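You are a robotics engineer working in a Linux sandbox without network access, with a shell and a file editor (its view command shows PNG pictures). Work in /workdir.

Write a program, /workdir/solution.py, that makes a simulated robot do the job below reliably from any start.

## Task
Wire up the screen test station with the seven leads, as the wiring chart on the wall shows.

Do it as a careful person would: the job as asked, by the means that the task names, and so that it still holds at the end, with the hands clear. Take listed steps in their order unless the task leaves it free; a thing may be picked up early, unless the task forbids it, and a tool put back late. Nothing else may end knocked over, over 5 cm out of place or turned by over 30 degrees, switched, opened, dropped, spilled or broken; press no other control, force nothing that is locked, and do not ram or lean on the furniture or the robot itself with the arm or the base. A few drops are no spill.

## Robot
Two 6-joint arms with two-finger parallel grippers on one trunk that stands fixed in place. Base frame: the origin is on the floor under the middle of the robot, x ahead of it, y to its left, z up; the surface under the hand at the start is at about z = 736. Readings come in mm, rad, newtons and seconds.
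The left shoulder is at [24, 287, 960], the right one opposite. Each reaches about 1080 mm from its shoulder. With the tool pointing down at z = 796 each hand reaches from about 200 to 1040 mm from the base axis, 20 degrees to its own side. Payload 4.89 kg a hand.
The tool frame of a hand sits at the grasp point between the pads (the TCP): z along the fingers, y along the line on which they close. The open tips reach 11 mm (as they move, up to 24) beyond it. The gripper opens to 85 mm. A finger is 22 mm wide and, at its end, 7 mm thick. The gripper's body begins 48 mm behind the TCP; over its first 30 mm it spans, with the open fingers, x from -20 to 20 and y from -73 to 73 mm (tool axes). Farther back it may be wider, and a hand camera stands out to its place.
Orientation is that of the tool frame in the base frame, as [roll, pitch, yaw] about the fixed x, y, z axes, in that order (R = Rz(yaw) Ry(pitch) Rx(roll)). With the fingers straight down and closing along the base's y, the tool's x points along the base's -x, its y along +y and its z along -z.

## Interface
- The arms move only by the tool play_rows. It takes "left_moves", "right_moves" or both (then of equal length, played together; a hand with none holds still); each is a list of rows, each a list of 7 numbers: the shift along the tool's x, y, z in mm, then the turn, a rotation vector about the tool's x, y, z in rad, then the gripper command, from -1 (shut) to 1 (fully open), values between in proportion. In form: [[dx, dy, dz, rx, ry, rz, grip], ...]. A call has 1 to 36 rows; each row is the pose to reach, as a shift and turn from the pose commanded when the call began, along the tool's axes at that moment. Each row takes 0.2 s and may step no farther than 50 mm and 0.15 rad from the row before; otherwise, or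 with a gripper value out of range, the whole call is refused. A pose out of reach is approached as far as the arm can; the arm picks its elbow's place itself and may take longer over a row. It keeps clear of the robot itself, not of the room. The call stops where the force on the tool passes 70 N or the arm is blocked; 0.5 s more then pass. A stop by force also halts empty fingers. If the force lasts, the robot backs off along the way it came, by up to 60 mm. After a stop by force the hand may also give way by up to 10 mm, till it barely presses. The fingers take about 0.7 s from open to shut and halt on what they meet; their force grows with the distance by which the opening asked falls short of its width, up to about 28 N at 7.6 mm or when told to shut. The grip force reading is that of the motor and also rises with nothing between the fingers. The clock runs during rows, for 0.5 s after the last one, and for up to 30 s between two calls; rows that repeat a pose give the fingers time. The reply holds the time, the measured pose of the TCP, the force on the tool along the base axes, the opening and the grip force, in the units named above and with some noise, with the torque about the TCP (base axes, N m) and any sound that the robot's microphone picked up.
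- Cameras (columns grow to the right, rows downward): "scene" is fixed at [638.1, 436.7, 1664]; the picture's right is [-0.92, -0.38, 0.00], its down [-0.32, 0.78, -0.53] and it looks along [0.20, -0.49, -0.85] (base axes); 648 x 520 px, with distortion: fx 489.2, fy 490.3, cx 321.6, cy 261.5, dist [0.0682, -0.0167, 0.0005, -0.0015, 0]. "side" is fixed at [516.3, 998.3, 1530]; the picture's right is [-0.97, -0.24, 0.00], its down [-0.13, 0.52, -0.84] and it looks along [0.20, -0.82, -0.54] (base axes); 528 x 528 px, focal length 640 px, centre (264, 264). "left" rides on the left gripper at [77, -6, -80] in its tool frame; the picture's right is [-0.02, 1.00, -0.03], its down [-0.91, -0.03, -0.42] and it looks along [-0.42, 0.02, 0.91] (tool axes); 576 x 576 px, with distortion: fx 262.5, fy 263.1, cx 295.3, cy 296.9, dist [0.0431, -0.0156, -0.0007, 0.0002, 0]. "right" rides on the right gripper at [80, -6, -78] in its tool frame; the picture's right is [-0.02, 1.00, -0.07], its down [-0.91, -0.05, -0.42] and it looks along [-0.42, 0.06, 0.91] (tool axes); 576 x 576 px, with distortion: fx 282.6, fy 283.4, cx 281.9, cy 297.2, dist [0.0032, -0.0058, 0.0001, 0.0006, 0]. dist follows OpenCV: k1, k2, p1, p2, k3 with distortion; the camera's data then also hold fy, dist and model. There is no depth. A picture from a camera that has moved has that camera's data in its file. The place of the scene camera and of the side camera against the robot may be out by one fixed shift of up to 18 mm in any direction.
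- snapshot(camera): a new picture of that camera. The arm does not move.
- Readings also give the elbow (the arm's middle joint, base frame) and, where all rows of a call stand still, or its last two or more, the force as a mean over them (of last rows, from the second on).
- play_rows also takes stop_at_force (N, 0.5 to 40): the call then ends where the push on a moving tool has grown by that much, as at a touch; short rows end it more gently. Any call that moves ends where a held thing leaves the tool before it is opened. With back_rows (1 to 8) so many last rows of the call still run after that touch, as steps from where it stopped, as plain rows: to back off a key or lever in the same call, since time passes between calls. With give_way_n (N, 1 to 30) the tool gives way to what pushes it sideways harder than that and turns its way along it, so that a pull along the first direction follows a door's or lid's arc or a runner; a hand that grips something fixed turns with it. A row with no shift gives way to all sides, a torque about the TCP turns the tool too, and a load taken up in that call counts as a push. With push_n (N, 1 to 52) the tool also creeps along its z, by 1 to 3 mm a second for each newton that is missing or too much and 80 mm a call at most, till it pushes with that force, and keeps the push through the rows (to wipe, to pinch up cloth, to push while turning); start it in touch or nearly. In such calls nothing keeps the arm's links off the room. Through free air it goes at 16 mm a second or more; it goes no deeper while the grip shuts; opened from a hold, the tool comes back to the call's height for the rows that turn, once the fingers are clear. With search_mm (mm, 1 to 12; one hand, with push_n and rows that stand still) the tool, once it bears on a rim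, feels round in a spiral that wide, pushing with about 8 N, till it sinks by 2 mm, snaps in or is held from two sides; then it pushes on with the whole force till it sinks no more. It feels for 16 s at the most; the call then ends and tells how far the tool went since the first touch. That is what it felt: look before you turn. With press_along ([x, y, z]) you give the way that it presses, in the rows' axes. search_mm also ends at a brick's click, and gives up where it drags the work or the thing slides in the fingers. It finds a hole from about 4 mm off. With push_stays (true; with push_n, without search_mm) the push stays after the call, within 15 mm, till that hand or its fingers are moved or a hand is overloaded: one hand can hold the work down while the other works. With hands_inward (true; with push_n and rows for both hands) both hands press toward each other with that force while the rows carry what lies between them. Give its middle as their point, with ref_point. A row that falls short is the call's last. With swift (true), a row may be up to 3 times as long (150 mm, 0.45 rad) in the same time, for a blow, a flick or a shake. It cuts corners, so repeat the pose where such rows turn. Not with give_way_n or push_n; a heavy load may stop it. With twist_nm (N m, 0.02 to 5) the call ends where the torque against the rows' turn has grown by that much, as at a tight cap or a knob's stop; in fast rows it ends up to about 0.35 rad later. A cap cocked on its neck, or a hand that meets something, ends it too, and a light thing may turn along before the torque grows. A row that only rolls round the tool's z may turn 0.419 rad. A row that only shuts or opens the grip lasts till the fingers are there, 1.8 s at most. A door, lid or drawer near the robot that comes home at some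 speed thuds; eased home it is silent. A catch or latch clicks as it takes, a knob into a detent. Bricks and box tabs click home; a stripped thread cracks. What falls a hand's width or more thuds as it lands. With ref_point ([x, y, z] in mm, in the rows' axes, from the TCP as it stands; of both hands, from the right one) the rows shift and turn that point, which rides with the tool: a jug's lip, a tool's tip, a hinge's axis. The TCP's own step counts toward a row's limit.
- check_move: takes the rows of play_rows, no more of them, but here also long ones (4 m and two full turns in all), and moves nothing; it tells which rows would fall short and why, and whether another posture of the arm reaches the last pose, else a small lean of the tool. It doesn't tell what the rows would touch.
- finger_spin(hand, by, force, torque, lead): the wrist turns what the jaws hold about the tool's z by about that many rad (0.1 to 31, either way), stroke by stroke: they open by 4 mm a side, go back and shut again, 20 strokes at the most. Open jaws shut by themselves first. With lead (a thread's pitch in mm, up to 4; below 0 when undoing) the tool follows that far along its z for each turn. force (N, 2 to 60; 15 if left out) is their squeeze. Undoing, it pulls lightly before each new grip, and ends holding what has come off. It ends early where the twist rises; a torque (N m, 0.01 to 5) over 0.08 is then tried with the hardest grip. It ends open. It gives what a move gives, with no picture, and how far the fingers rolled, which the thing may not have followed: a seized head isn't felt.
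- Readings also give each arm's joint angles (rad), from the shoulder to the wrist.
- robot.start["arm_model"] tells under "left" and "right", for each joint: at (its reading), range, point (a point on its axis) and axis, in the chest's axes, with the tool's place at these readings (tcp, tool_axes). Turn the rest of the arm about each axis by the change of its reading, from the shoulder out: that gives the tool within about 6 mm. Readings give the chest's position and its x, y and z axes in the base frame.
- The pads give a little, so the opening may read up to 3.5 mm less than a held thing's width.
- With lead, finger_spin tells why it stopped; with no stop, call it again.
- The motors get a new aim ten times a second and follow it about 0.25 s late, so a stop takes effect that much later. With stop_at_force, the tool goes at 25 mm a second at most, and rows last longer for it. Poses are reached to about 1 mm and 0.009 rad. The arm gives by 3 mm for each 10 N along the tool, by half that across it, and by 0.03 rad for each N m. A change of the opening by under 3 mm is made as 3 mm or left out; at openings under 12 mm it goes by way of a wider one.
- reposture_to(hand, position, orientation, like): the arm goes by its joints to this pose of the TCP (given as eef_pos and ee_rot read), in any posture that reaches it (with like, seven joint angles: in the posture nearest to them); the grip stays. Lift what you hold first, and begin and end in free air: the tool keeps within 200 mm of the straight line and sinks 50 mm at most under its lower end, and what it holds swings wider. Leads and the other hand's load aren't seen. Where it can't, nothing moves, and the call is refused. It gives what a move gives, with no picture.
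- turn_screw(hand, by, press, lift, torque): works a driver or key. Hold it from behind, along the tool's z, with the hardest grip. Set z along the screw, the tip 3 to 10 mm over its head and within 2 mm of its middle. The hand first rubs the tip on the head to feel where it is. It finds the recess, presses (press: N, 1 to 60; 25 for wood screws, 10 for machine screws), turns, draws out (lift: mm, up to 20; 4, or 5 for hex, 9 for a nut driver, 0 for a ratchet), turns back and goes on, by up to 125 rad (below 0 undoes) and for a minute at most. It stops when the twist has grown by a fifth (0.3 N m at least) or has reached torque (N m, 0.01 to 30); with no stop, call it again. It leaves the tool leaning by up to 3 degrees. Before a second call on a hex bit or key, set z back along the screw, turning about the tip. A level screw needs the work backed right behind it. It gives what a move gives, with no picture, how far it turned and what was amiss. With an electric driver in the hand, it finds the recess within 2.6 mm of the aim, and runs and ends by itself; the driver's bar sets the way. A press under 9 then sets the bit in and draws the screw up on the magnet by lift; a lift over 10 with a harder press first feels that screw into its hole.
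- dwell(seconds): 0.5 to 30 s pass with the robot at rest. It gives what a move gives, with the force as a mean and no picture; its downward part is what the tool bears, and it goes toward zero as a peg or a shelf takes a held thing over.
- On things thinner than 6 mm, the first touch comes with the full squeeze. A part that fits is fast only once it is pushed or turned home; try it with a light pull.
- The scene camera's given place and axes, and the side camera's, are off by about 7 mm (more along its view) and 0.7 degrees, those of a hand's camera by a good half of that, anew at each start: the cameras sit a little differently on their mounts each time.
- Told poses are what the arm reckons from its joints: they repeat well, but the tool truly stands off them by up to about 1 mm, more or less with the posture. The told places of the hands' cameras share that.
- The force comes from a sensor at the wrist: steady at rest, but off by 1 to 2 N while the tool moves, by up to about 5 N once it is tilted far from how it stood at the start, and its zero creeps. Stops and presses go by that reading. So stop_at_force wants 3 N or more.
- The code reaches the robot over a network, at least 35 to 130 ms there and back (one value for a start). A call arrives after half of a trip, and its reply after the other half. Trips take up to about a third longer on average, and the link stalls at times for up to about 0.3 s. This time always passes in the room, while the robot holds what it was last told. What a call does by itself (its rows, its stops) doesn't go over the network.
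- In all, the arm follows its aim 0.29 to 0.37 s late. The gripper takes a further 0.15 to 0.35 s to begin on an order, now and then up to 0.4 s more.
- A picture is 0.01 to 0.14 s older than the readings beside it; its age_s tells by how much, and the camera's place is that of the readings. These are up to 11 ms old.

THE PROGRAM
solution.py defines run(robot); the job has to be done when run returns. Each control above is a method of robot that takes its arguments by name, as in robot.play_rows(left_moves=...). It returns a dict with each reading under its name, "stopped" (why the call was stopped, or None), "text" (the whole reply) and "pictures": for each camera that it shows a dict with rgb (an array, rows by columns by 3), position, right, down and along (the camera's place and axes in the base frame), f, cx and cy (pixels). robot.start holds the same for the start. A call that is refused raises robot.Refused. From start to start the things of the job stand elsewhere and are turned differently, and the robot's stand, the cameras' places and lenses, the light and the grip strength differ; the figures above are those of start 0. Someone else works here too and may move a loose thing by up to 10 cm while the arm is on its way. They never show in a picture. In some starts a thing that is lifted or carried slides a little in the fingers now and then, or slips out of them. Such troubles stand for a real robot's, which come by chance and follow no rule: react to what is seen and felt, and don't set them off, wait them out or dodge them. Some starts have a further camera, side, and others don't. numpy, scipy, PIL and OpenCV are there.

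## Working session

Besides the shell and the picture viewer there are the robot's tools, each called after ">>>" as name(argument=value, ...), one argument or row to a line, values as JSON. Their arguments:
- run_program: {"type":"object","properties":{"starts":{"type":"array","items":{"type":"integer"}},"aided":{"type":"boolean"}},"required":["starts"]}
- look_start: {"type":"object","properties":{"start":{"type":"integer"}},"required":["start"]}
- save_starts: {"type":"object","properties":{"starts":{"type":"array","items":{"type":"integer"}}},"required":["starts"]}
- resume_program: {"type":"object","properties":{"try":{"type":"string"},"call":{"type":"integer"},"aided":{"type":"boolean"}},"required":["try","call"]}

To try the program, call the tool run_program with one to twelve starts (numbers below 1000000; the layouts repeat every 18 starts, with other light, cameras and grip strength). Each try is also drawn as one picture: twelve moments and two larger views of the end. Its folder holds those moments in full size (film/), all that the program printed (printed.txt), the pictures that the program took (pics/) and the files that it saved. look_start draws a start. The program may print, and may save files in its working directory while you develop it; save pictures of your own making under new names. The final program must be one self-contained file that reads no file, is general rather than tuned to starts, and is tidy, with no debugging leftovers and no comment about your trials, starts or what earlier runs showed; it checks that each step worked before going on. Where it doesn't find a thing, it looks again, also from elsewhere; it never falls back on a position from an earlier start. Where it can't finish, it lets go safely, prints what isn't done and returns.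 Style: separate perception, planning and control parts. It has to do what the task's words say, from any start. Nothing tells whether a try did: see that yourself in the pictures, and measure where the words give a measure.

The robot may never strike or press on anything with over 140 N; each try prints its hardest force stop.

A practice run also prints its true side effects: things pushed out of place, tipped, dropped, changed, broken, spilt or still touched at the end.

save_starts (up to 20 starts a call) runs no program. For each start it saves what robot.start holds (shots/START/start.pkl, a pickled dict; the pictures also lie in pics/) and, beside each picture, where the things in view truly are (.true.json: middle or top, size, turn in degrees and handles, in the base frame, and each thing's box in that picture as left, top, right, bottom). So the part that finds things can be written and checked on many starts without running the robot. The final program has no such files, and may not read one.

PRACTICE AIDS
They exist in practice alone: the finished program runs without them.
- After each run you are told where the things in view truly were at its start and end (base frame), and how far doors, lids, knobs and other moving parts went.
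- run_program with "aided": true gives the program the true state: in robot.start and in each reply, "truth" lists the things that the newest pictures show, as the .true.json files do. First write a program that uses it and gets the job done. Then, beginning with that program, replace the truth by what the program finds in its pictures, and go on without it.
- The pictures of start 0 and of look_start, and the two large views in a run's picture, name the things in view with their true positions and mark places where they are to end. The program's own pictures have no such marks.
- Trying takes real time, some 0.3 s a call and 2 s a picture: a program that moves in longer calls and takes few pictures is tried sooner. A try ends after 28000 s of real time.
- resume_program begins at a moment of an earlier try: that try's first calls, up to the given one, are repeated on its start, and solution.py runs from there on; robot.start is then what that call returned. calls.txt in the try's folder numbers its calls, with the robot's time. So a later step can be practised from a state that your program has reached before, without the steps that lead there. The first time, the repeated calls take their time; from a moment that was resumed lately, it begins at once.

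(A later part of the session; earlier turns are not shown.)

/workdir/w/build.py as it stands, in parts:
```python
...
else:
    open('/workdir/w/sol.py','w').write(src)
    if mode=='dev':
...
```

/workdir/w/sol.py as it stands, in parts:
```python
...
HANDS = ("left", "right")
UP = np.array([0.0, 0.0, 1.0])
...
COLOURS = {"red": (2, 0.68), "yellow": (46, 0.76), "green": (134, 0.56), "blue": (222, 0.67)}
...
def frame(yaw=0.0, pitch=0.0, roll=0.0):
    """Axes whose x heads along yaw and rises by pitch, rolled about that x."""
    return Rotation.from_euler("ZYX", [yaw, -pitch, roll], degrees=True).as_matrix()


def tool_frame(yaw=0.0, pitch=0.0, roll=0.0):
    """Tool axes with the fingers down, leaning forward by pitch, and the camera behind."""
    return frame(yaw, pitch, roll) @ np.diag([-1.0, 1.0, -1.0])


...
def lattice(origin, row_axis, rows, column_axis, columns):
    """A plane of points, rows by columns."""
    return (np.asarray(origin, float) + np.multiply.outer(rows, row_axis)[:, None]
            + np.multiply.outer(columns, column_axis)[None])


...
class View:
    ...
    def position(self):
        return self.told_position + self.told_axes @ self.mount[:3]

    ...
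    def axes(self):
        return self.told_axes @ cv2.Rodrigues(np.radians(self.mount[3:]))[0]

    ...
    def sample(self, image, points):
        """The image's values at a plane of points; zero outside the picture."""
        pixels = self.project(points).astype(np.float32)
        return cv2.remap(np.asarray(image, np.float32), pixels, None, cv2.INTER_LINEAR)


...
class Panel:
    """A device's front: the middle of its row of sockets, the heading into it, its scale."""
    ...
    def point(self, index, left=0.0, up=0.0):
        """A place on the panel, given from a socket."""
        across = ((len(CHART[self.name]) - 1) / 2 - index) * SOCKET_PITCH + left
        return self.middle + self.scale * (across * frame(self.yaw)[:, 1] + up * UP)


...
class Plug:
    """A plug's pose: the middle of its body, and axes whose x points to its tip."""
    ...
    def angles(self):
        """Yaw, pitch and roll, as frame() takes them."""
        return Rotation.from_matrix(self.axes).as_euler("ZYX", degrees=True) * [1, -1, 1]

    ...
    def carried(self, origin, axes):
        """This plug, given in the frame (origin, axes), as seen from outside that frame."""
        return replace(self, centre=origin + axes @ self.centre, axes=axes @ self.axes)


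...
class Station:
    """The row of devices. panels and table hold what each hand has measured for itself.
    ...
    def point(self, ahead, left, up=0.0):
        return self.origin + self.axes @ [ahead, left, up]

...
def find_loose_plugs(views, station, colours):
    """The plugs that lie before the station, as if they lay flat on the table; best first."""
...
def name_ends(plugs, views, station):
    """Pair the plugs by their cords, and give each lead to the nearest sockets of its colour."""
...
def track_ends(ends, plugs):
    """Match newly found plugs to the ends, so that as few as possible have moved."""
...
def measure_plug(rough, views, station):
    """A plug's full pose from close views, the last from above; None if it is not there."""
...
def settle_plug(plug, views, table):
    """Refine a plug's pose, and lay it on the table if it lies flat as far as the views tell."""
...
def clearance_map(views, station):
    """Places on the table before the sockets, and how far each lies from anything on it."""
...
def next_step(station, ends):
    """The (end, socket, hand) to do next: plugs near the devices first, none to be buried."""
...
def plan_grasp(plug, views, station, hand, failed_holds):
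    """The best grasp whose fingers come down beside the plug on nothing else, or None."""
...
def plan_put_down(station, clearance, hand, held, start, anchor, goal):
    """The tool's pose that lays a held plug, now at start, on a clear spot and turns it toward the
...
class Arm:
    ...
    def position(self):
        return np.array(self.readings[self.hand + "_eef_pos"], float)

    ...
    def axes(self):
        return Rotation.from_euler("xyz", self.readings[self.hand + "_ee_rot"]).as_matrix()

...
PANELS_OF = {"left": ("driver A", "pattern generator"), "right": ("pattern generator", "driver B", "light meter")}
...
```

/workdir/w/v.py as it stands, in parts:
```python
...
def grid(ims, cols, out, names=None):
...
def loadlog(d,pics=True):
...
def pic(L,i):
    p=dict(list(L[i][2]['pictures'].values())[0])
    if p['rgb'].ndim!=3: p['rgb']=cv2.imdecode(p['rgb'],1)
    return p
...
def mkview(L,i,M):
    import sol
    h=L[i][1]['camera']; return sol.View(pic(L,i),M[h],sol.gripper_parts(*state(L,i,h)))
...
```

```bash
cd /workdir; cat > w/t8.py <<'E'
import sys,time; sys.path.insert(0,'w')
from v import *
from sol import *
L=loadlog('runs/007_start0',False)
M={'left':np.array([-0.1,2.4,1.1,0,.1,.2]),'right':np.array([4.5,-3.4,2.4,-.2,-.3,.3])}
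g=Panel('pattern generator',np.array([831.5,-27,775.7]),-4,.991)
def P(n,v): return Panel(n,g.point(3,v),-4,.991)
st=Station({'left':{'driver A':P('driver A',240),'pattern generator':g},'right':{'pattern generator':g,'driver B':P('driver B',-240),'light meter':P('light meter',-355)}})
idx=[i for i,(n,kw,r) in enumerate(L) if n=='snapshot']; print(idx[:12])
V=[mkview(L,i,M) for i in idx[:5]]
t=time.time(); pl=find_loose_plugs(V[:2],st,list(COLOURS)); print(time.time()-t,[(p.colour,p.centre,round(p.angles[0]),round(p.quality,2)) for p in pl])
t=time.time(); ends=name_ends(pl,V[:2],st); track_ends(ends,pl); print(time.time()-t,[(e.lead,e.seen,e.plug.centre) for e in ends])
e,s,h=next_step(st,ends); print(e.lead,e.plug.centre,s,h)
cl=clearance_map(V[:2],st)
r=Plug('red',np.array([755,101,744.]),frame(-31))
views=[V[3],V[2]]
t=time.time(); p=measure_plug(r,views,st); print(time.time()-t,p.centre,p.angles,p.quality)
t=time.time(); gr=plan_grasp(p,views,st,'left',[]); print(time.time()-t,gr)
p=settle_plug(p,views+[V[4]],736.4)
held=p.carried(-gr.axes.T@gr.position,gr.axes.T); print(held.centre,held.axes.round(3).tolist())
pitch=np.degrees(np.arcsin(-held.axes[2,0])); print((tool_frame()@frame(0,pitch)).round(3).tolist())
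print(plan_put_down(st,cl,'left',held,p,p.centre,p.centre))
E
python3 w/t8.py
```

```text
[1, 2, 5, 7, 9, 12, 16, 27, 31, 34, 36, 38]
0.9611752033233643 [('yellow', array([ 665.2, -324.4,  743.9]), 53, 0.92), ('yellow', array([ 759.2, -404.4,  743.9]), 15, 0.91), ('red', array([ 703.2, -127.4,  743.9]), 7, 0.88), ('red', array([ 694.2, -153.4,  743.9]), 15, 0.88), ('green', array([ 696.2, -269.4,  743.9]), -38, 0.88), ('green', array([ 734.2, -258.4,  743.9]), -45, 0.87), ('blue', array([720.9, -63.6, 743.9]), -15, 0.86), ('red', array([731.9, 183.4, 743.9]), 7, 0.82), ('red', array([745.9, 107.4, 743.9]), -30, 0.61), ('yellow', array([743.9,  24.4, 743.9]), -15, 0.52)]
red [(array([-121. , -109.1]), 0.88), (array([-128.1, -135.7]), 0.88), (array([-114. ,  202.9]), 0.82), (array([-94.7, 128.1]), 0.61)] [[9, 4, 100, 100], [3, 13, 100, 100], [100, 100, 100, 39], [100, 100, 37, 100]]
yellow [(array([-145.1, -308.3]), 0.92), (array([ -45.8, -381.5]), 0.91), (array([-90.9,  45.1]), 0.52)] [[100, 8, 100], [8, 100, 100], [100, 100, 92]]
green [(array([-118.1, -251.3]), 0.88), (array([ -80.9, -237.6]), 0.87)] [[5, 7], [5, 10]]
blue [(array([-107.7,  -44.3]), 0.86)] [[89]]
0.5389862060546875 [(('red', 'A'), True, array([731.9, 183.4, 743.9])), (('blue', 'A'), False, array([834.6, 211.2, 775.7])), (('yellow', 'A'), False, array([743.9,  24.4, 743.9])), (('yellow', 'A'), True, array([743.9,  24.4, 743.9])), (('blue', 'A'), False, array([823.6,  53. , 775.7])), (('red', 'A'), True, array([745.9, 107.4, 743.9])), (('red', 'B'), True, array([ 703.2, -127.4,  743.9])), (('blue', 'B'), True, array([720.9, -63.6, 743.9])), (('yellow', 'B'), True, array([ 665.2, -324.4,  743.9])), (('green', 'meter'), True, array([ 734.2, -258.4,  743.9])), (('yellow', 'B'), True, array([ 759.2, -404.4,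  743.9])), (('blue', 'B'), False, array([720.9, -63.6, 743.9])), (('red', 'B'), True, array([ 694.2, -153.4,  743.9])), (('green', 'meter'), True, array([ 696.2, -269.4,  743.9]))]
('blue', 'B') [720.9 -63.6 743.9] blue lead B in the pattern generator right
guess [-83.  123.4   5.6] [-30.  -0.   0.] 0.97 1.0
0.15665555000305176 [756.5 102.3 743.7] [-31.    0.2   0. ] 0.9413769597818678
grasps [(0, 0.0), (0, 0.6), (1, 0.4), (1, 1.1), (2, 0.9), (2, 1.5), (3, 4.0), (3, 4.7), (4, 5.0), (4, 5.7), (5, 3.1), (5, 3.8), (6, 3.3), (6, 3.9), (7, 3.5), (7, 4.2), (8, 3.7), (8, 4.3), (9, 3.9), (9, 4.5), (10, 4.1), (10, 4.8), (11, 4.3), (11, 4.9), (12, 4.5), (12, 5.2), (13, 23.3), (13, 23.2), (14, 58.2), (14, 60.3)]
0.05994105339050293 Grasp(hold=0, position=array([750.2, 106.1, 764. ]), axes=array([[-0.8,  0.5,  0.2],
       [ 0.5,  0.9, -0.1],
       [-0.2,  0. , -1. ]]), opening=18.42190159950252, firm=True, cost=0.0)
settle red dz 1.41 [-31.    0.1   0. ] 1.009 0.93
[-2.9  0.  21.5] [[-0.978, 0.0, -0.209], [0.0, 1.0, -0.0], [0.209, -0.0, -0.978]]
[[-0.978, 0.0, -0.209], [0.0, 1.0, 0.0], [0.209, 0.0, -0.978]]
park [-92.  168.2   0. ] 33.556595 27 0.0
(array([745.6, 147.6, 764.4]), array([[-1. ,  0.1,  0.1],
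       [ 0.1,  1. , -0. ],
       [-0.1,  0. , -1. ]]))
```

>>> run_program(
  starts=[0,1,2,4],
)

```text
start 0: the program ran to its end; ended at 1186 s after 774 calls; force stops 0; side effects: none; picture: runs/008_start0/film.png
truly, at the start (base frame, mm): blue video lead middle [684.0, 284.0, 739.0]; blue plug middle [809.0, 279.0, 742.0], turned -95.0 degrees; blue plug middle [801.0, 254.0, 742.0], turned -94.0 degrees; red power lead middle [625.0, 155.0, 739.0]; red plug middle [728.0, 182.0, 742.0], turned -81.0 degrees; red plug middle [755.0, 101.0, 742.0], turned -121.0 degrees; yellow touch lead middle [658.0, 74.0, 739.0]; yellow plug middle [786.0, 45.0, 741.0], turned -113.0 degrees; yellow plug middle [760.0, 18.0, 741.0], turned -107.0 degrees; blue video lead middle [636.0, 1.0, 739.0]; blue plug middle [776.0, -26.0, 742.0], turned -103.0 degrees; blue plug middle [718.0, -64.0, 742.0], turned -105.0 degrees; red power lead middle [577.0, -153.0, 739.0]; red plug middle [702.0, -127.0, 742.0], turned -81.0 degrees; red plug middle [694.0, -153.0, 742.0], turned -73.0 degrees; green meter lead middle [610.0, -232.0, 740.0]
truly, at the end (base frame, mm): blue video lead middle [688.0, 133.0, 752.0]; blue plug middle [833.0, 211.0, 776.0], turned -90.0 degrees; blue plug middle [767.0, 33.0, 742.0], turned -113.0 degrees; red power lead middle [574.0, 171.0, 739.0]; red plug middle [716.0, 178.0, 742.0], turned -81.0 degrees; red plug middle [648.0, 72.0, 742.0], turned -129.0 degrees; yellow touch lead middle [718.0, 132.0, 767.0]; yellow plug middle [830.0, 173.0, 775.0], turned -95.0 degrees; yellow plug middle [825.0, 91.0, 776.0], turned -92.0 degrees; blue video lead middle [692.0, -165.0, 767.0]; blue plug middle [813.0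, -68.0, 775.0], turned -89.0 degrees; blue plug middle [800.0, -265.0, 775.0], turned -97.0 degrees; red power lead middle [707.0, -167.0, 770.0]; red plug middle [816.0, -28.0, 775.0], turned -91.0 degrees; red plug middle [798.0, -306.0, 774.0], turned -95.0 degrees; green meter lead middle [649.0, -296.0, 756.0]
[152] ! slid yellow lead A in the driver A [-1.2  0.5  0.2]
[188] ! rough ('blue', 'A') 5 3.1 6.7
[253] ! moved ('red', 'A') 0.19383341
[280] ! slid yellow lead A in the pattern generator [-1.5  0.2  0.3]
[314] ! moved ('red', 'A') 0.3339008
[335] ! moved ('red', 'A') 0.102043025
[362] ! slid red lead B in the pattern generator [-1.1 -0.6  0.2]
[399] ! rough ('red', 'A') 7 11.3 3.6
[430] ! slid blue lead A in the pattern generator [-0.8  1.1  0.2]
[465] ! rough ('red', 'A') 4 17.7 11.5
[534] ! rough ('green', 'meter') 12 22.1 3.1
[609] ! slid yellow lead B in the pattern generator [-1.2  0.4  0.3]
[658] ! searched blue False ["right joints allow a turn about the tool's z of: [2.793, -3.142]", 'the right tool went since the first touch: [2.2, -0.2, -3.0]']
[689] ! rough ('red', 'B') 13 4.7 2.4
[716] ! rough ('green', 'meter') 3 6.2 11.5
[747] ! slid red lead B in the driver B [-1.8  0.4  0.5]
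[774] Not done: red lead A in the driver A; red lead A in the pattern generator; green lead meter in the pattern generator
real 1365 cpu 101

start 1: the program ran to its end; ended at 1149 s after 768 calls; force stops 1, the hardest at 70 N; side effects: none; picture: runs/008_start1/film.png
truly, at the start (base frame, mm): blue video lead middle [659.0, 208.0, 752.0]; blue plug middle [763.0, 281.0, 755.0], turned -53.0 degrees; blue plug middle [781.0, 214.0, 755.0], turned -84.0 degrees; red power lead middle [640.0, 58.0, 753.0]; red plug middle [748.0, 127.0, 755.0], turned -66.0 degrees; red plug middle [759.0, 79.0, 755.0], turned -68.0 degrees; yellow touch lead middle [617.0, 37.0, 753.0]; yellow plug middle [733.0, 22.0, 755.0], turned -116.0 degrees; yellow plug middle [734.0, -21.0, 754.0], turned -106.0 degrees; blue video lead middle [626.0, -97.0, 752.0]; blue plug middle [746.0, -85.0, 755.0], turned -105.0 degrees; blue plug middle [745.0, -114.0, 755.0], turned -76.0 degrees; red power lead middle [605.0, -204.0, 752.0]; red plug middle [703.0, -172.0, 755.0], turned -107.0 degrees; red plug middle [744.0, -241.0, 755.0], turned -107.0 degrees; green meter lead middle [575.0, -287.0, 753.0]
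truly, at the end (base frame, mm): blue video lead middle [712.0, 197.0, 769.0]; blue plug middle [762.0, 128.0, 758.0], turned -134.0 degrees; blue plug middle [847.0, 189.0, 787.0], turned -94.0 degrees; red power lead middle [681.0, 176.0, 774.0]; red plug middle [850.0, 228.0, 787.0], turned -93.0 degrees; red plug middle [658.0, 11.0, 756.0], turned -167.0 degrees; yellow touch lead middle [564.0, 28.0, 752.0]; yellow plug middle [679.0, 52.0, 754.0], turned -96.0 degrees; yellow plug middle [692.0, -17.0, 754.0], turned -99.0 degrees; blue video lead middle [712.0, -171.0, 778.0]; blue plug middle [805.0, -289.0, 789.0], turned -96.0 degrees; blue plug middle [823.0, -89.0, 787.0], turned -95.0 degrees; red power lead middle [716.0, -183.0, 768.0]; red plug middle [825.0, -51.0, 787.0], turned -94.0 degrees; red plug middle [802.0, -329.0, 787.0], turned -97.0 degrees; green meter lead middle [713.0, -250.0, 772.0]
[188] ! rough ('yellow', 'A') 6 4.3 3.3
[215] ! rough ('red', 'A') 0 2.2 13.7
[246] ! slid red lead B in the driver B [-1.2  1.   0.3]
[285] ! missed ('yellow', 'B') 3 0.0
[309] ! rough ('blue', 'A') 5 3.1 6.7
[336] ! rough ('blue', 'A') 0 3.0 19.2
[363] ! rough ('blue', 'B') 5 3.1 6.7
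[470] ! moved ('yellow', 'B') 0.5927603
[493] ! rough ('green', 'meter') 5 3.1 6.7
[524] ! slid green lead meter in the pattern generator [-1.1  0.5  0.2]
[566] ! rough ('yellow', 'B') 4 5.0 15.2
[593] ! rough ('green', 'meter') 9 3.9 3.0
[664] ! slid yellow lead B in the pattern generator [-1.2  0.5  0.3]
[711] ! searched green True ["right joints allow a turn about the tool's z of: [3.142, -2.967]", 'the right tool went since the first touch: [13.2, -1.3, 1.5]', 'stopped in row 5 (right hand): it sank and bears again, or is held from two sides; the commanded pose is now the measured one']
[768] Not done: yellow lead A in the driver A; yellow lead A in the pattern generator; blue lead A in the pattern generator; red lead A in the pattern generator
real 1259 cpu 103

start 2: the program ran to its end; ended at 1281 s after 787 calls; force stops 0; side effects: none; picture: runs/008_start2/film.png
truly, at the start (base frame, mm): blue video lead middle [580.0, 300.0, 751.0]; blue plug middle [675.0, 395.0, 754.0], turned -42.0 degrees; blue plug middle [676.0, 341.0, 754.0], turned -36.0 degrees; red power lead middle [700.0, 184.0, 754.0]; red plug middle [801.0, 250.0, 754.0], turned -93.0 degrees; red plug middle [824.0, 196.0, 754.0], turned -71.0 degrees; yellow touch lead middle [630.0, 181.0, 752.0]; yellow plug middle [725.0, 77.0, 754.0], turned -169.0 degrees; yellow plug middle [640.0, 72.0, 753.0], turned -144.0 degrees; blue video lead middle [609.0, -14.0, 752.0]; blue plug middle [730.0, 14.0, 754.0], turned -88.0 degrees; blue plug middle [731.0, -32.0, 754.0], turned -88.0 degrees; red power lead middle [543.0, -55.0, 754.0]; red plug middle [667.0, -76.0, 755.0], turned -123.0 degrees; red plug middle [642.0, -123.0, 754.0], turned -89.0 degrees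; green meter lead middle [676.0, -152.0, 751.0]
truly, at the end (base frame, mm): blue video lead middle [723.0, 190.0, 776.0]; blue plug middle [814.0, 285.0, 786.0], turned -89.0 degrees; blue plug middle [813.0, 123.0, 786.0], turned -91.0 degrees; red power lead middle [708.0, 200.0, 770.0]; red plug middle [814.0, 325.0, 786.0], turned -89.0 degrees; red plug middle [812.0, 84.0, 786.0], turned -91.0 degrees; yellow touch lead middle [704.0, 207.0, 768.0]; yellow plug middle [813.0, 161.0, 786.0], turned -90.0 degrees; yellow plug middle [813.0, 246.0, 787.0], turned -90.0 degrees; blue video lead middle [698.0, -79.0, 773.0]; blue plug middle [808.0, 3.0, 787.0], turned -81.0 degrees; blue plug middle [806.0, -189.0, 787.0], turned -107.0 degrees; red power lead middle [656.0, -125.0, 761.0]; red plug middle [694.0, -258.0, 757.0], turned 59.0 degrees; red plug middle [660.0, -167.0, 754.0], turned -66.0 degrees; green meter lead middle [727.0, -187.0, 777.0]
[108] ! slid red lead A in the driver A [-1.1  0.3  0.2]
[147] ! rough ('red', 'A') 6 3.3 3.2
[178] ! slid green lead meter in the light meter [-1.1  0.6  0.2]
[221] ! slid green lead meter in the pattern generator [-1.2 -0.5  0.3]
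[387] ! slid yellow lead B in the driver B [-0.8  0.9  0.2]
[421] ! moved ('red', 'B') 0.21385723
[537] ! searched blue False ["left joints allow a turn about the tool's z of: [3.142, -2.793]", 'the left tool went since the first touch: [0.6, 2.6, -1.5]']
[569] ! rough ('yellow', 'A') 5 3.1 6.5
[596] ! rough ('red', 'B') 14 23.5 4.3
[625] ! slid yellow lead A in the pattern generator [-1.4  0.4  0.3]
[659] ! moved ('red', 'B') 0.15640764
[722] ! rough ('red', 'B') 13 21.1 3.6
[747] ! moved ('red', 'B') 0.20804732
[770] ! rough ('red', 'B') 3 4.7 11.2
[787] Not done: red lead B in the pattern generator; red lead B in the driver B
real 1423 cpu 98

start 4: the program ran to its end; ended at 1201 s after 785 calls; force stops 0; side effects: none; picture: runs/008_start4/film.png
truly, at the start (base frame, mm): blue video lead middle [610.0, 254.0, 743.0]; blue plug middle [691.0, 274.0, 744.0], turned -138.0 degrees; blue plug middle [748.0, 249.0, 744.0], turned -87.0 degrees; red power lead middle [628.0, 218.0, 741.0]; red plug middle [743.0, 153.0, 745.0], turned -128.0 degrees; red plug middle [717.0, 151.0, 745.0], turned -115.0 degrees; yellow touch lead middle [557.0, 34.0, 743.0]; yellow plug middle [676.0, 61.0, 744.0], turned -84.0 degrees; yellow plug middle [674.0, 56.0, 753.0], turned -69.0 degrees; blue video lead middle [611.0, -5.0, 743.0]; blue plug middle [730.0, -41.0, 744.0], turned -113.0 degrees; blue plug middle [709.0, -82.0, 744.0], turned -116.0 degrees; red power lead middle [606.0, -219.0, 741.0]; red plug middle [677.0, -140.0, 745.0], turned -16.0 degrees; red plug middle [740.0, -195.0, 745.0], turned -64.0 degrees; green meter lead middle [519.0, -246.0, 741.0]
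truly, at the end (base frame, mm): blue video lead middle [651.0, 136.0, 754.0]; blue plug middle [761.0, 227.0, 776.0], turned -84.0 degrees; blue plug middle [770.0, 66.0, 777.0], turned -87.0 degrees; red power lead middle [659.0, 143.0, 758.0]; red plug middle [759.0, 268.0, 777.0], turned -86.0 degrees; red plug middle [771.0, 28.0, 776.0], turned -89.0 degrees; yellow touch lead middle [700.0, 68.0, 763.0]; yellow plug middle [763.0, 188.0, 777.0], turned -86.0 degrees; yellow plug middle [768.0, 105.0, 777.0], turned -85.0 degrees; blue video lead middle [681.0, -120.0, 758.0]; blue plug middle [775.0, -50.0, 777.0], turned -90.0 degrees; blue plug middle [786.0, -251.0, 777.0], turned -89.0 degrees; red power lead middle [660.0, -207.0, 760.0]; red plug middle [736.0, -197.0, 745.0], turned -81.0 degrees; red plug middle [788.0, -291.0, 777.0], turned -89.0 degrees; green meter lead middle [679.0, -251.0, 758.0]
[161] ! searched blue True ["left joints allow a turn about the tool's z of: [3.142, -2.793]", 'the left tool went since the first touch: [8.5, 2.7, -1.1]', 'stopped in row 5 (left hand): it sank and bears again, or is held from two sides; the commanded pose is now the measured one']
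[188] ! rough ('red', 'A') 7 3.5 3.2
[219] ! slid red lead B in the driver B [-1.1  0.9  0.2]
[337] ! rough ('red', 'A') 6 4.0 3.2
[364] ! rough ('green', 'meter') 5 3.1 6.7
[395] ! slid red lead A in the pattern generator [-0.6  1.3  0.1]
[435] ! slid yellow lead A in the pattern generator [-2.4  0.9  1. ]
[443] ! searched yellow True ["left joints allow a turn about the tool's z of: [3.316, -2.793]", 'the left tool went since the first touch: [5.8, 3.2, 0.2]', 'stopped in row 5 (left hand): it sank and bears again, or is held from two sides; the commanded pose is now the measured one']
[469] ! moved ('red', 'B') 0.0
[535] ! slid red lead A in the driver A [-2.3  0.5  0.6]
[570] ! moved ('red', 'B') 0.025117349
[597] ! slid green lead meter in the light meter [-1.1  0.5  0.4]
[640] ! slid green lead meter in the pattern generator [-1.3  0.2  0.3]
[677] ! moved ('red', 'B') 0.1955501
[704] ! slid yellow lead B in the driver B [-1.3  0.7  0.3]
[741] ! rough ('yellow', 'B') 5 3.1 6.4
[768] ! rough ('yellow', 'B') 4 7.2 17.7
[785] Not done: red lead B in the pattern generator; yellow lead B in the pattern generator
real 1381 cpu 100
```

```bash
cd /workdir; grep -v "   push\|grasps\|survey\|guess" runs/008_start0/debug.txt | cut -c1-210 | head -130
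```

```text
[10 10s] pattern generator 0.72 Panel(name='pattern generator', middle=array([832., -28., 772.]), yaw=-4.0, scale=1.0)
[10 10s] driver A 0.93 Panel(name='driver A', middle=array([848., 212., 772.]), yaw=-4.0, scale=1.0)
[31 35s] calib 79 rms 0.44 0.15 [-0.3  2.4  1.1  0.   0.2  0.2] 0.99 [(array([847.6, 212.4, 776.3]), -3.36), (array([832. , -26.8, 776.1]), -3.72)]
[31 35s] sightings [6, 9, 12, 12, 11, 8, 7, 6, 3, 2]
[38 44s] pattern generator 0.81 Panel(name='pattern generator', middle=array([828., -32., 781.]), yaw=-4.0, scale=1.0)
[38 44s] driver B 0.9 Panel(name='driver B', middle=array([ 816., -268.,  778.]), yaw=-4.0, scale=1.0)
[38 44s] light meter 0.82 Panel(name='light meter', middle=array([ 808., -384.,  778.]), yaw=-4.0, scale=1.0)
[59 69s] calib 84 rms 0.43 0.19 [ 4.3 -3.7  2.5 -0.2 -0.4  0.3] 0.993 [(array([831.4, -27.5, 775.2]), -4.09), (array([ 814.2, -267.2,  775.5]), -4.21), (array([ 806.5, -382. ,  775.1]), -4.21)]
[59 69s] sightings [2, 4, 4, 7, 8, 9, 11, 11, 10, 10, 4]
[72 88s] red [(array([-116.9,  203.2]), 0.95), (array([-122.4, -108.3]), 0.93), (array([-129.7, -134.9]), 0.93), (array([-81.8, 122.8]), 0.93)] [[100, 100, 100, 6], [100, 8, 4, 100], [100, 5, 18, 100], [5, 100,
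[72 88s] yellow [(array([-146.9, -307. ]), 0.96), (array([-49.3,  69.8]), 0.94), (array([-71.5,  41.3]), 0.93), (array([ -48.9, -380.8]), 0.93)] [[100, 100, 100, 2], [100, 23, 1, 100], [100, 2, 64, 100], [3, 10
[72 88s] green [(array([-118. , -252.3]), 0.91), (array([ -83.2, -238.7]), 0.91)] [[9, 10], [9, 9]]
[72 88s] blue [(array([-111.5,  -44.5]), 0.95), (array([-52.6,  -2.6]), 0.93), (array([-40.4, 304.4]), 0.93), (array([-46.7, 279. ]), 0.93)] [[88, 2, 100, 100], [1, 75, 100, 100], [100, 100, 3, 2], [100, 100, 2
[75 101s]    touch 3.79 [ 0.2 -0.3  0.2]
[76 102s]    touch 2.79 [ 0.4 -0.3  0.4]
[77 104s]    touch 1.79 [ 0.4 -0.3  0.6]
[78 105s]    touch 1.89 [ 0.2 -0.2  0.6]
[79 106s]    touch 1.09 [ 0.4 -0.6  0.6]
[80 107s]    touch 0.19 [ 0.3 -0.3  0.4]
[81 109s]    touch -0.81 [0.4 0.3 1.6]
[82 110s]    touch -0.81 [0.7 0.2 2.4]
[83 111s]    touch -0.89 [-0.3  0.4  5.2]
[84 113s] table left 736.4110710722061 737.3039454186609
[88 123s]    touch 2.75 [0.2 0.1 0. ]
[89 124s]    touch 2.85 [0.3 0.1 0.2]
[90 125s]    touch 1.85 [ 0.4  0.  -0.4]
[91 126s]    touch 0.85 [-0.1  0.3  0.2]
[92 128s]    touch -0.05 [ 0.1  0.4 -0.1]
[93 129s]    touch -1.05 [0.4 0.2 0. ]
[94 130s]    touch -1.05 [0.3 0.  0.2]
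[95 132s]    touch -1.12 [-0.1 -0.5  2.5]
[96 133s]    touch -1.12 [-0.7 -0.5  4.8]
[97 134s] table right 736.1859837809288 737.3039454186609
[98 137s] STEP ('blue', 'B') [-52.6  -2.6   7. ] -> pattern generator right right
[104 146s] plug [-55.3  -3.1   4.8] [-13.    1.3   5.5] 0.95 hold 0 True 0.0
[106 148s] settle blue dz 0.90 [-12.8   2.2   4.8] 0.974 0.93
[107 151s] down [ 0.2 -0.1 -0.2] [ 0.1 -0.6  1.5] opening 26.4/26.4
[108 153s] held [-3.   0.  23.2] width 19.2/18.8 True
[112 161s] inhand [-0.2  0.4  0. ] 0.89 [-0.5  0.3  0.1] 0.85 19.2
[123 172s]    >> None [-10.6  -0.6   0.2] ['heard: snap']
[124 172s]    rest [-0.2  0.3 -0.6] [-1.2  0.5 -2.8]
[138 190s] STEP ('yellow', 'A') [-49.2  69.2   7. ] -> driver A left left
[144 201s] plug [-49.9  69.9   5.3] [-23.2   1.7  -5.9] 0.94 hold 0 True 0.0
[146 204s] settle yellow dz 1.35 [-23.3   2.3  -4.3] 1.0 0.93
[147 207s] down [ 0.2 -0.7  0.2] [0.2 0.7 0.4] opening 23.3/22.9
[148 209s] held [-3.1  0.7 22.3] width 15.6/15.3 True
[152 220s] inhand [ 1.1  0.8 -0.2] 0.77 [-0.1  1.3  0. ] 0.83 15.1
[152 220s] ! slid yellow lead A in the driver A [-1.2  0.5  0.2]
[163 231s]    >> None [-12.5   2.    2.7] ['heard: snap']
[164 232s]    rest [-0.1  0.1  0.1] [-1.  -0.5  1.4]
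[178 249s] STEP ('blue', 'A') [-47.  279.7   7. ] -> driver A left left
[184 260s] plug [-48.6 280.    6.8] [-2.4  4.3  6.4] 0.84 hold 5 False 3.1
[186 262s] settle blue dz 2.34 [-2.4  4.1  6.2] 0.99 0.85
[187 265s] down [ 0.1 -0.8  0.2] [-0.3 -0.3  0.4] opening 15.6/15.0
[188 267s] held [-27.3   0.7  20.5] width 6.7/19.1 False
[188 267s] ! rough ('blue', 'A') 5 3.1 6.7
[189 271s] park [-150.  248.    0.] 31.181396 -1 0.0
[205 296s] STEP ('blue', 'A') [-55.8 301.9   7. ] -> driver A left left
[211 307s] plug [-57.3 302.4   5.5] [-4.9  0.7 -0.5] 0.93 hold 0 True 0.0
[213 310s] settle blue dz 1.46 [-4.9  1.6 -0.7] 0.978 0.92
[214 313s] down [-0.9  0.4 -0.2] [-0.4  0.1  0.2] opening 25.9/25.9
[215 314s] held [-1.9 -0.2 21.7] width 19.2/18.9 True
[219 324s] inhand [ 0.7  1.1 -0.1] 0.88 [-0.2  0.8  0. ] 0.88 19.2
[230 334s]    >> None [-10.6   1.7   4.4] ['heard: snap']
[231 335s]    rest [0.  0.7 0.4] [-1.   0.4  3.4]
[245 352s] STEP ('red', 'A') [-116.7  203.3    7. ] -> driver A left left
[251 363s] plug [-116.8  203.1    5.6] [10.2  0.8 -0. ] 0.94 hold 9 False 11.0
[253 365s] ! moved ('red', 'A') 0.19383341
[266 381s] STEP ('yellow', 'A') [-71.3  41.9   7. ] -> pattern generator left left
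[272 393s] plug [-72.1  42.1   5.2] [-31.7   1.8  -5.3] 0.94 hold 0 True 0.0
[274 396s] settle yellow dz 1.37 [-31.7   2.4  -4. ] 0.998 0.93
[275 399s] down [-0.5  0.7  0.3] [-0.3  0.1  0.2] opening 23.3/22.8
[276 400s] held [-2.4 -0.6 22.2] width 15.6/15.3 True
[280 410s] inhand [ 1.2  1.  -0.2] 0.79 [-0.3  1.2  0.1] 0.85 15.6
[280 410s] ! slid yellow lead A in the pattern generator [-1.5  0.2  0.3]
[291 420s]    >> None [-13.8   3.    4.6] ['heard: snap']
[292 421s]    rest [-0.8  0.5  1.1] [2.5 1.1 2. ]
[306 438s] STEP ('red', 'A') [-81.4 123.3   7. ] -> pattern generator left left
[312 448s] plug [-84.2 124.1   5.8] [-30.8   1.1   0. ] 0.92 hold 7 False 3.5
[314 451s] ! moved ('red', 'A') 0.3339008
[327 467s] STEP ('red', 'A') [-82.3 123.6   7. ] -> pattern generator left left
[333 477s] plug [-84.  124.    5.7] [-30.8   0.5   0. ] 0.93 hold 7 False 4.2
[335 480s] ! moved ('red', 'A') 0.102043025
[348 496s] STEP ('red', 'B') [-121.9 -108.1    7. ] -> pattern generator right right
[354 506s] plug [-122.8 -108.3    5.2] [ 9.4  0.7 -0. ] 0.94 hold 0 True 2.8
[356 509s] settle red dz 0.51 [ 9.5  1.1 -0. ] 1.002 0.93
[357 512s] down [ 0.7  0.2 -0.1] [ 0.  -0.2  0.5] opening 15.1/15.7
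[358 514s] held [-3.7 -0.1 22.7] width 11.5/11.5 True
[362 526s] inhand [ 0.1  0.6 -0. ] 0.73 [-0.9  0.   0.2] 0.79 11.5
[362 526s] ! slid red lead B in the pattern generator [-1.1 -0.6  0.2]
[373 536s]    >> None [-11.2  -1.6   3.5] ['heard: snap']
[375 538s]    rest [-1.2 -0.4 -0. ] [-0.4  1.  -0.4]
[389 555s] STEP ('red', 'A') [-116.4  203.3    7. ] -> driver A left left
[395 566s] plug [-116.9  202.9    6.2] [10.2  0.6 -0. ] 0.93 hold 7 False 11.3
[397 568s] settle red dz 1.43 [10.3  0.9 -0. ] 1.005 0.92
[398 571s] down [ 0.1  0.  -0. ] [-0.2 -0.1  0.1] opening 15.6/15.0
[399 572s] held [-42.8   5.5  22.2] width 3.6/11.6 False
[399 572s] ! rough ('red', 'A') 7 11.3 3.6
[400 574s]    >> stopped in row 3 (left hand): the force on the tool changed by as much as was asked; the commanded pose now lies on the row's line, as far along as the tool got [ 2.2 -0.2  0.5] ['heard: snap']
[400 574s] park [-176.  260.    0.] 30.756596 -14 0.0
[401 576s]    >> stopped in row 2 (left hand): the force on the tool changed by as much as was asked; the commanded pose now lies on the row's line, as far along as the tool got [ 4.5 -0.4  0.1] ['heard: snap']
[416 596s] STEP ('blue', 'A') [-56.5 204.2   7. ] -> pattern generator left left
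[422 606s] plug [-57.6 205.    5.9] [-9.2  2.3  3.8] 0.93 hold 0 True 9.8
[424 609s] settle blue dz 1.58 [-9.3  2.9  4.7] 0.978 0.92
[425 612s] down [0.5 0.6 0.1] [0.3 0.1 0.3] opening 26.4/26.4
[426 613s] held [-3.4 -0.7 21.6] width 19.2/18.9 True
[430 626s] inhand [ 0.8 -0.1 -0.2] 0.76 [ 0.1  1.1 -0. ] 0.85 19.2
[430 626s] ! slid blue lead A in the pattern generator [-0.8  1.1  0.2]
[440 635s]    >> None [-10.    3.8   3.5] ['heard: snap']
[441 636s]    rest [-1.6  0.5  0.5] [-2.5  2.1  1.9]
[455 653s] STEP ('red', 'A') [-81.4 123.5   7. ] -> pattern generator left left
[461 664s] plug [-84.3 124.1   5.6] [-30.7   0.7   0. ] 0.93 hold 4 False 17.7
[463 667s] settle red dz 0.77 [-30.7   1.1   0. ] 1.007 0.91
[464 670s] down [ 0.4  0.1 -0.5] [0.2 0.1 0.5] opening 18.5/18.3
[465 672s] held [12.6 -0.4 20.2] width 11.5/11.6 False
[465 672s] ! rough ('red', 'A') 4 17.7 11.5
[466 677s] park [-210.   80.    0.] 34.3938 27 0.0
[467 681s]    >> stopped in row 8 (left hand): the force on the tool changed by as much as was asked; the commanded pose now lies on the row's line, as far along as the tool got [ 4.4  0.7 -0.3] ['heard: snap']
[470 690s]    >> None [11.7  1.1 -4.9] ['heard: snap', 'heard: pop']
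[482 704s] STEP ('yellow', 'B') [ -48.7 -380.9    7. ] -> driver B right right
[485 713s]    >> stopped in row 8 (right hand): the arm was blocked (forearm on something outside); the commanded pose is now the measured one [-0.1 -0.3  0. ] ['heard: snap']
[488 715s] plug [ -48.8 -382.     4. ] [14.5  0.6  5.2] 0.93 hold 0 True 0.0
[490 717s] settle yellow dz 0.46 [14.8  1.4  6.1] 1.008 0.91
[491 720s] down [-0.  -0.   0.4] [ 0.6 -0.2  0.6] opening 23.3/22.9
[492 722s] held [-3.   0.1 22.9] width 15.6/15.4 True
[496 737s] inhand [-0.4  0.2  0.1] 0.81 [-0.3  0.3  0.1] 0.84 15.6
[509 749s]    >> None [-17.3   0.2   1.9] ['heard: snap']
[510 750s]    rest [ 0.6  0.6 -0.4] [-1.7  2.2 -1.7]
[524 767s] STEP ('green', 'meter') [-108.7 -245.2    7. ] -> light meter right right
[530 777s] plug [-109.2 -244.4    5.9] [-39.7  -1.2  -0. ] 0.94 hold 12 False 22.1
```

View /workdir/runs/008_start2/film.png

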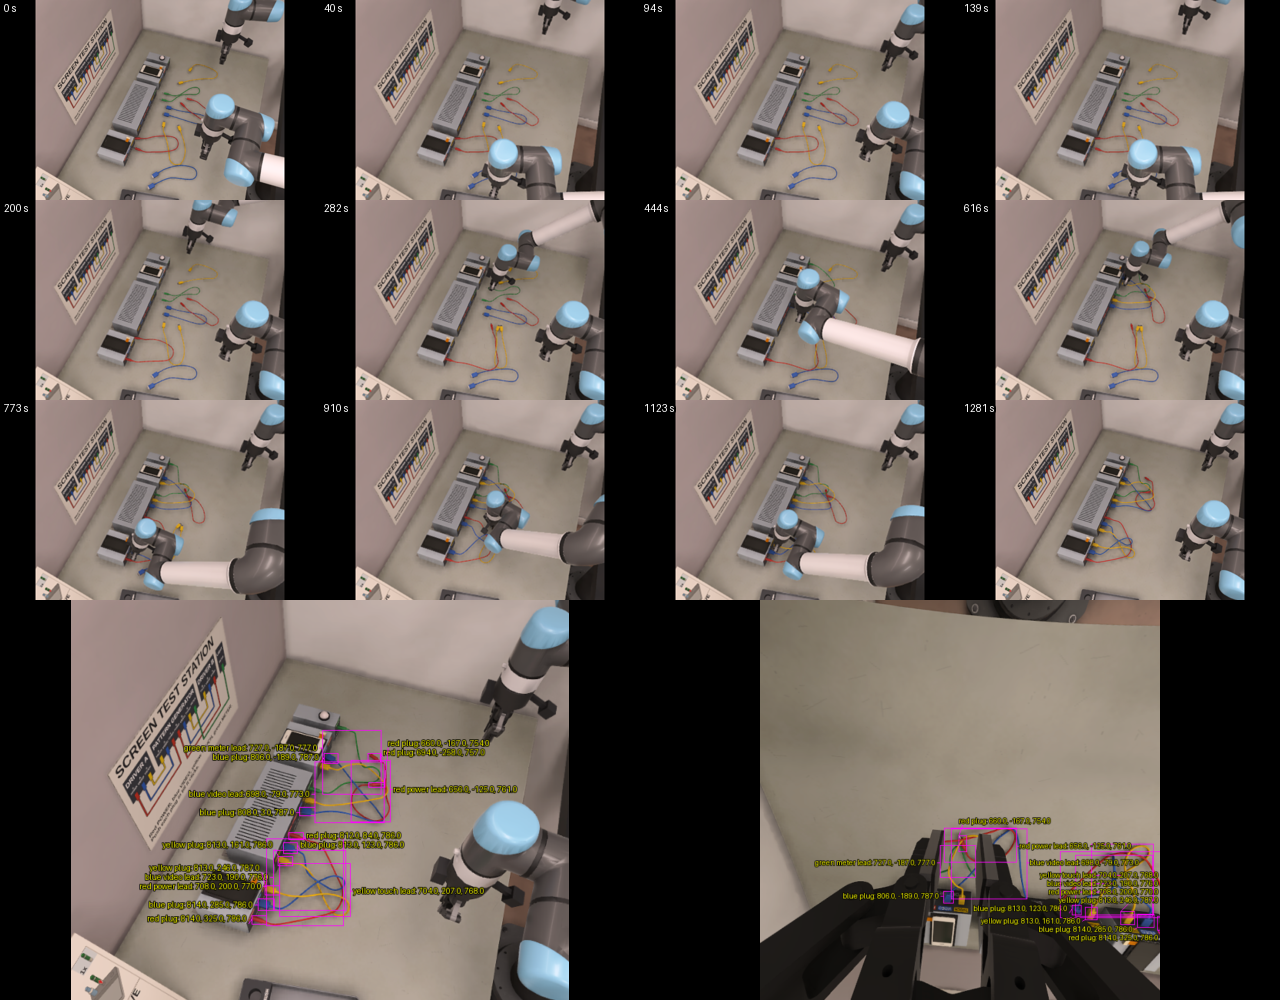

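```bash
cd /workdir; cat > w/r.py <<'E'
import sys,re; sys.path.insert(0,'/workdir/w')
from v import *
import sol
from sol import *
array=np.array
class Run:
    def __init__(s,d):
        if not d.startswith('runs'): a,b=d.split('/'); d=f'/workdir/runs/{int(a):03d}_start{b}'
        s.d=d; s.L=loadlog(d,False); s.lines=[(int(m[1]),m[2]) for l in open(d+'/debug.txt') if (m:=re.match(r'\[(\d+) \d+s\] (.*)',l))]
        ex=[t for n,t in s.lines if t.startswith('EXACT')]
        if ex:
            M,P=eval(ex[0][6:]); s.M={h:array(m) for h,m in M.items()}; P={h:{n:Panel(n,array(m),y,k) for n,(m,y,k) in p.items()} for h,p in P.items()}
        else:
            s.M={};P={}
            for h,t in zip(HANDS,[t for n,t in s.lines if t.startswith('calib')]):
                m=re.search(r'\[([^\]]*)\] ([\d.]+) (\[.*)',t); s.M[h]=array(m[1].split(),float)
                P[h]={n:Panel(n,c,y,float(m[2])) for n,(c,y) in zip(PANELS_OF[h],eval(m[3]))}
        s.st=Station(P)
        for n,t in s.lines:
            if t.startswith('table') and 'None' not in t: s.st.table[t.split()[1]]=float(t.split()[2])
        s.snaps=[i for i,(n,kw,r) in enumerate(s.L) if n=='snapshot']
    def view(s,i): return mkview(s.L,i,s.M)
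    def before(s,i,n): return [k for k in s.snaps if k<=i][-n:]
    def at(s,i):
        f=[t for n,t in s.lines if n<=i and t.startswith('FILLED')]
        if f:
            for k,c in zip(s.st.sockets,f[-1].split()[1]): k.filled=c=='1'
        return s.st
    def find(s,pre): return [(n,t) for n,t in s.lines if t.startswith(pre)]
    def mosaic(s,i,cell=2.,n=6,v=(470,-530),u=(50,-520)):
        st=s.st; P=lattice(st.origin+12*UP,st.axes[:,0],np.arange(u[0],u[1],-cell),st.axes[:,1],np.arange(v[0],v[1],-cell))
        best=np.full(P.shape[:2],1e9); out=np.zeros(P.shape)
        for k in s.before(i,n):
            w=s.view(k); c=np.linalg.norm((P-w.position-[70,0,0])[...,:2],axis=-1)+1000*(w.sample(w.clear,P)<.99)+(w.position[2]-st.origin[2])*2
            m=c<best; out[m]=w.sample(cv2.GaussianBlur(w.rgb,(0,0),cell*.3),P)[m]; best[m]=c[m]
        return out*190
if __name__=='__main__':
    R=Run(sys.argv[2])
    if sys.argv[1]=='m':
        S=[n for n,t in R.find('survey')]
        if len(sys.argv)>3: S=[n for n in S if int(sys.argv[3])<=n<=int(sys.argv[4])]
        cols=4 if len(S)>9 else 3 if len(S)>4 else 2
        grid([R.mosaic(n,cols*.53) for n in S],cols,'/workdir/w/o.png',S)
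    if sys.argv[1]=='p':
        S=[k for k in R.snaps if int(sys.argv[3])<=k<=int(sys.argv[4])]
        grid([pic(R.L,k)['rgb'][::-1,::-1] for k in S],min(3,len(S)),'/workdir/w/o.png',S)
    if sys.argv[1]=='i':
        S=[int(a) for a in sys.argv[3:]]
        grid([pic(R.L,k)['rgb'][::-1,::-1] for k in S],min(3,len(S)),'/workdir/w/o.png',S)
E
python3 w/r.py m 8/0
```

```text
(no output)
```

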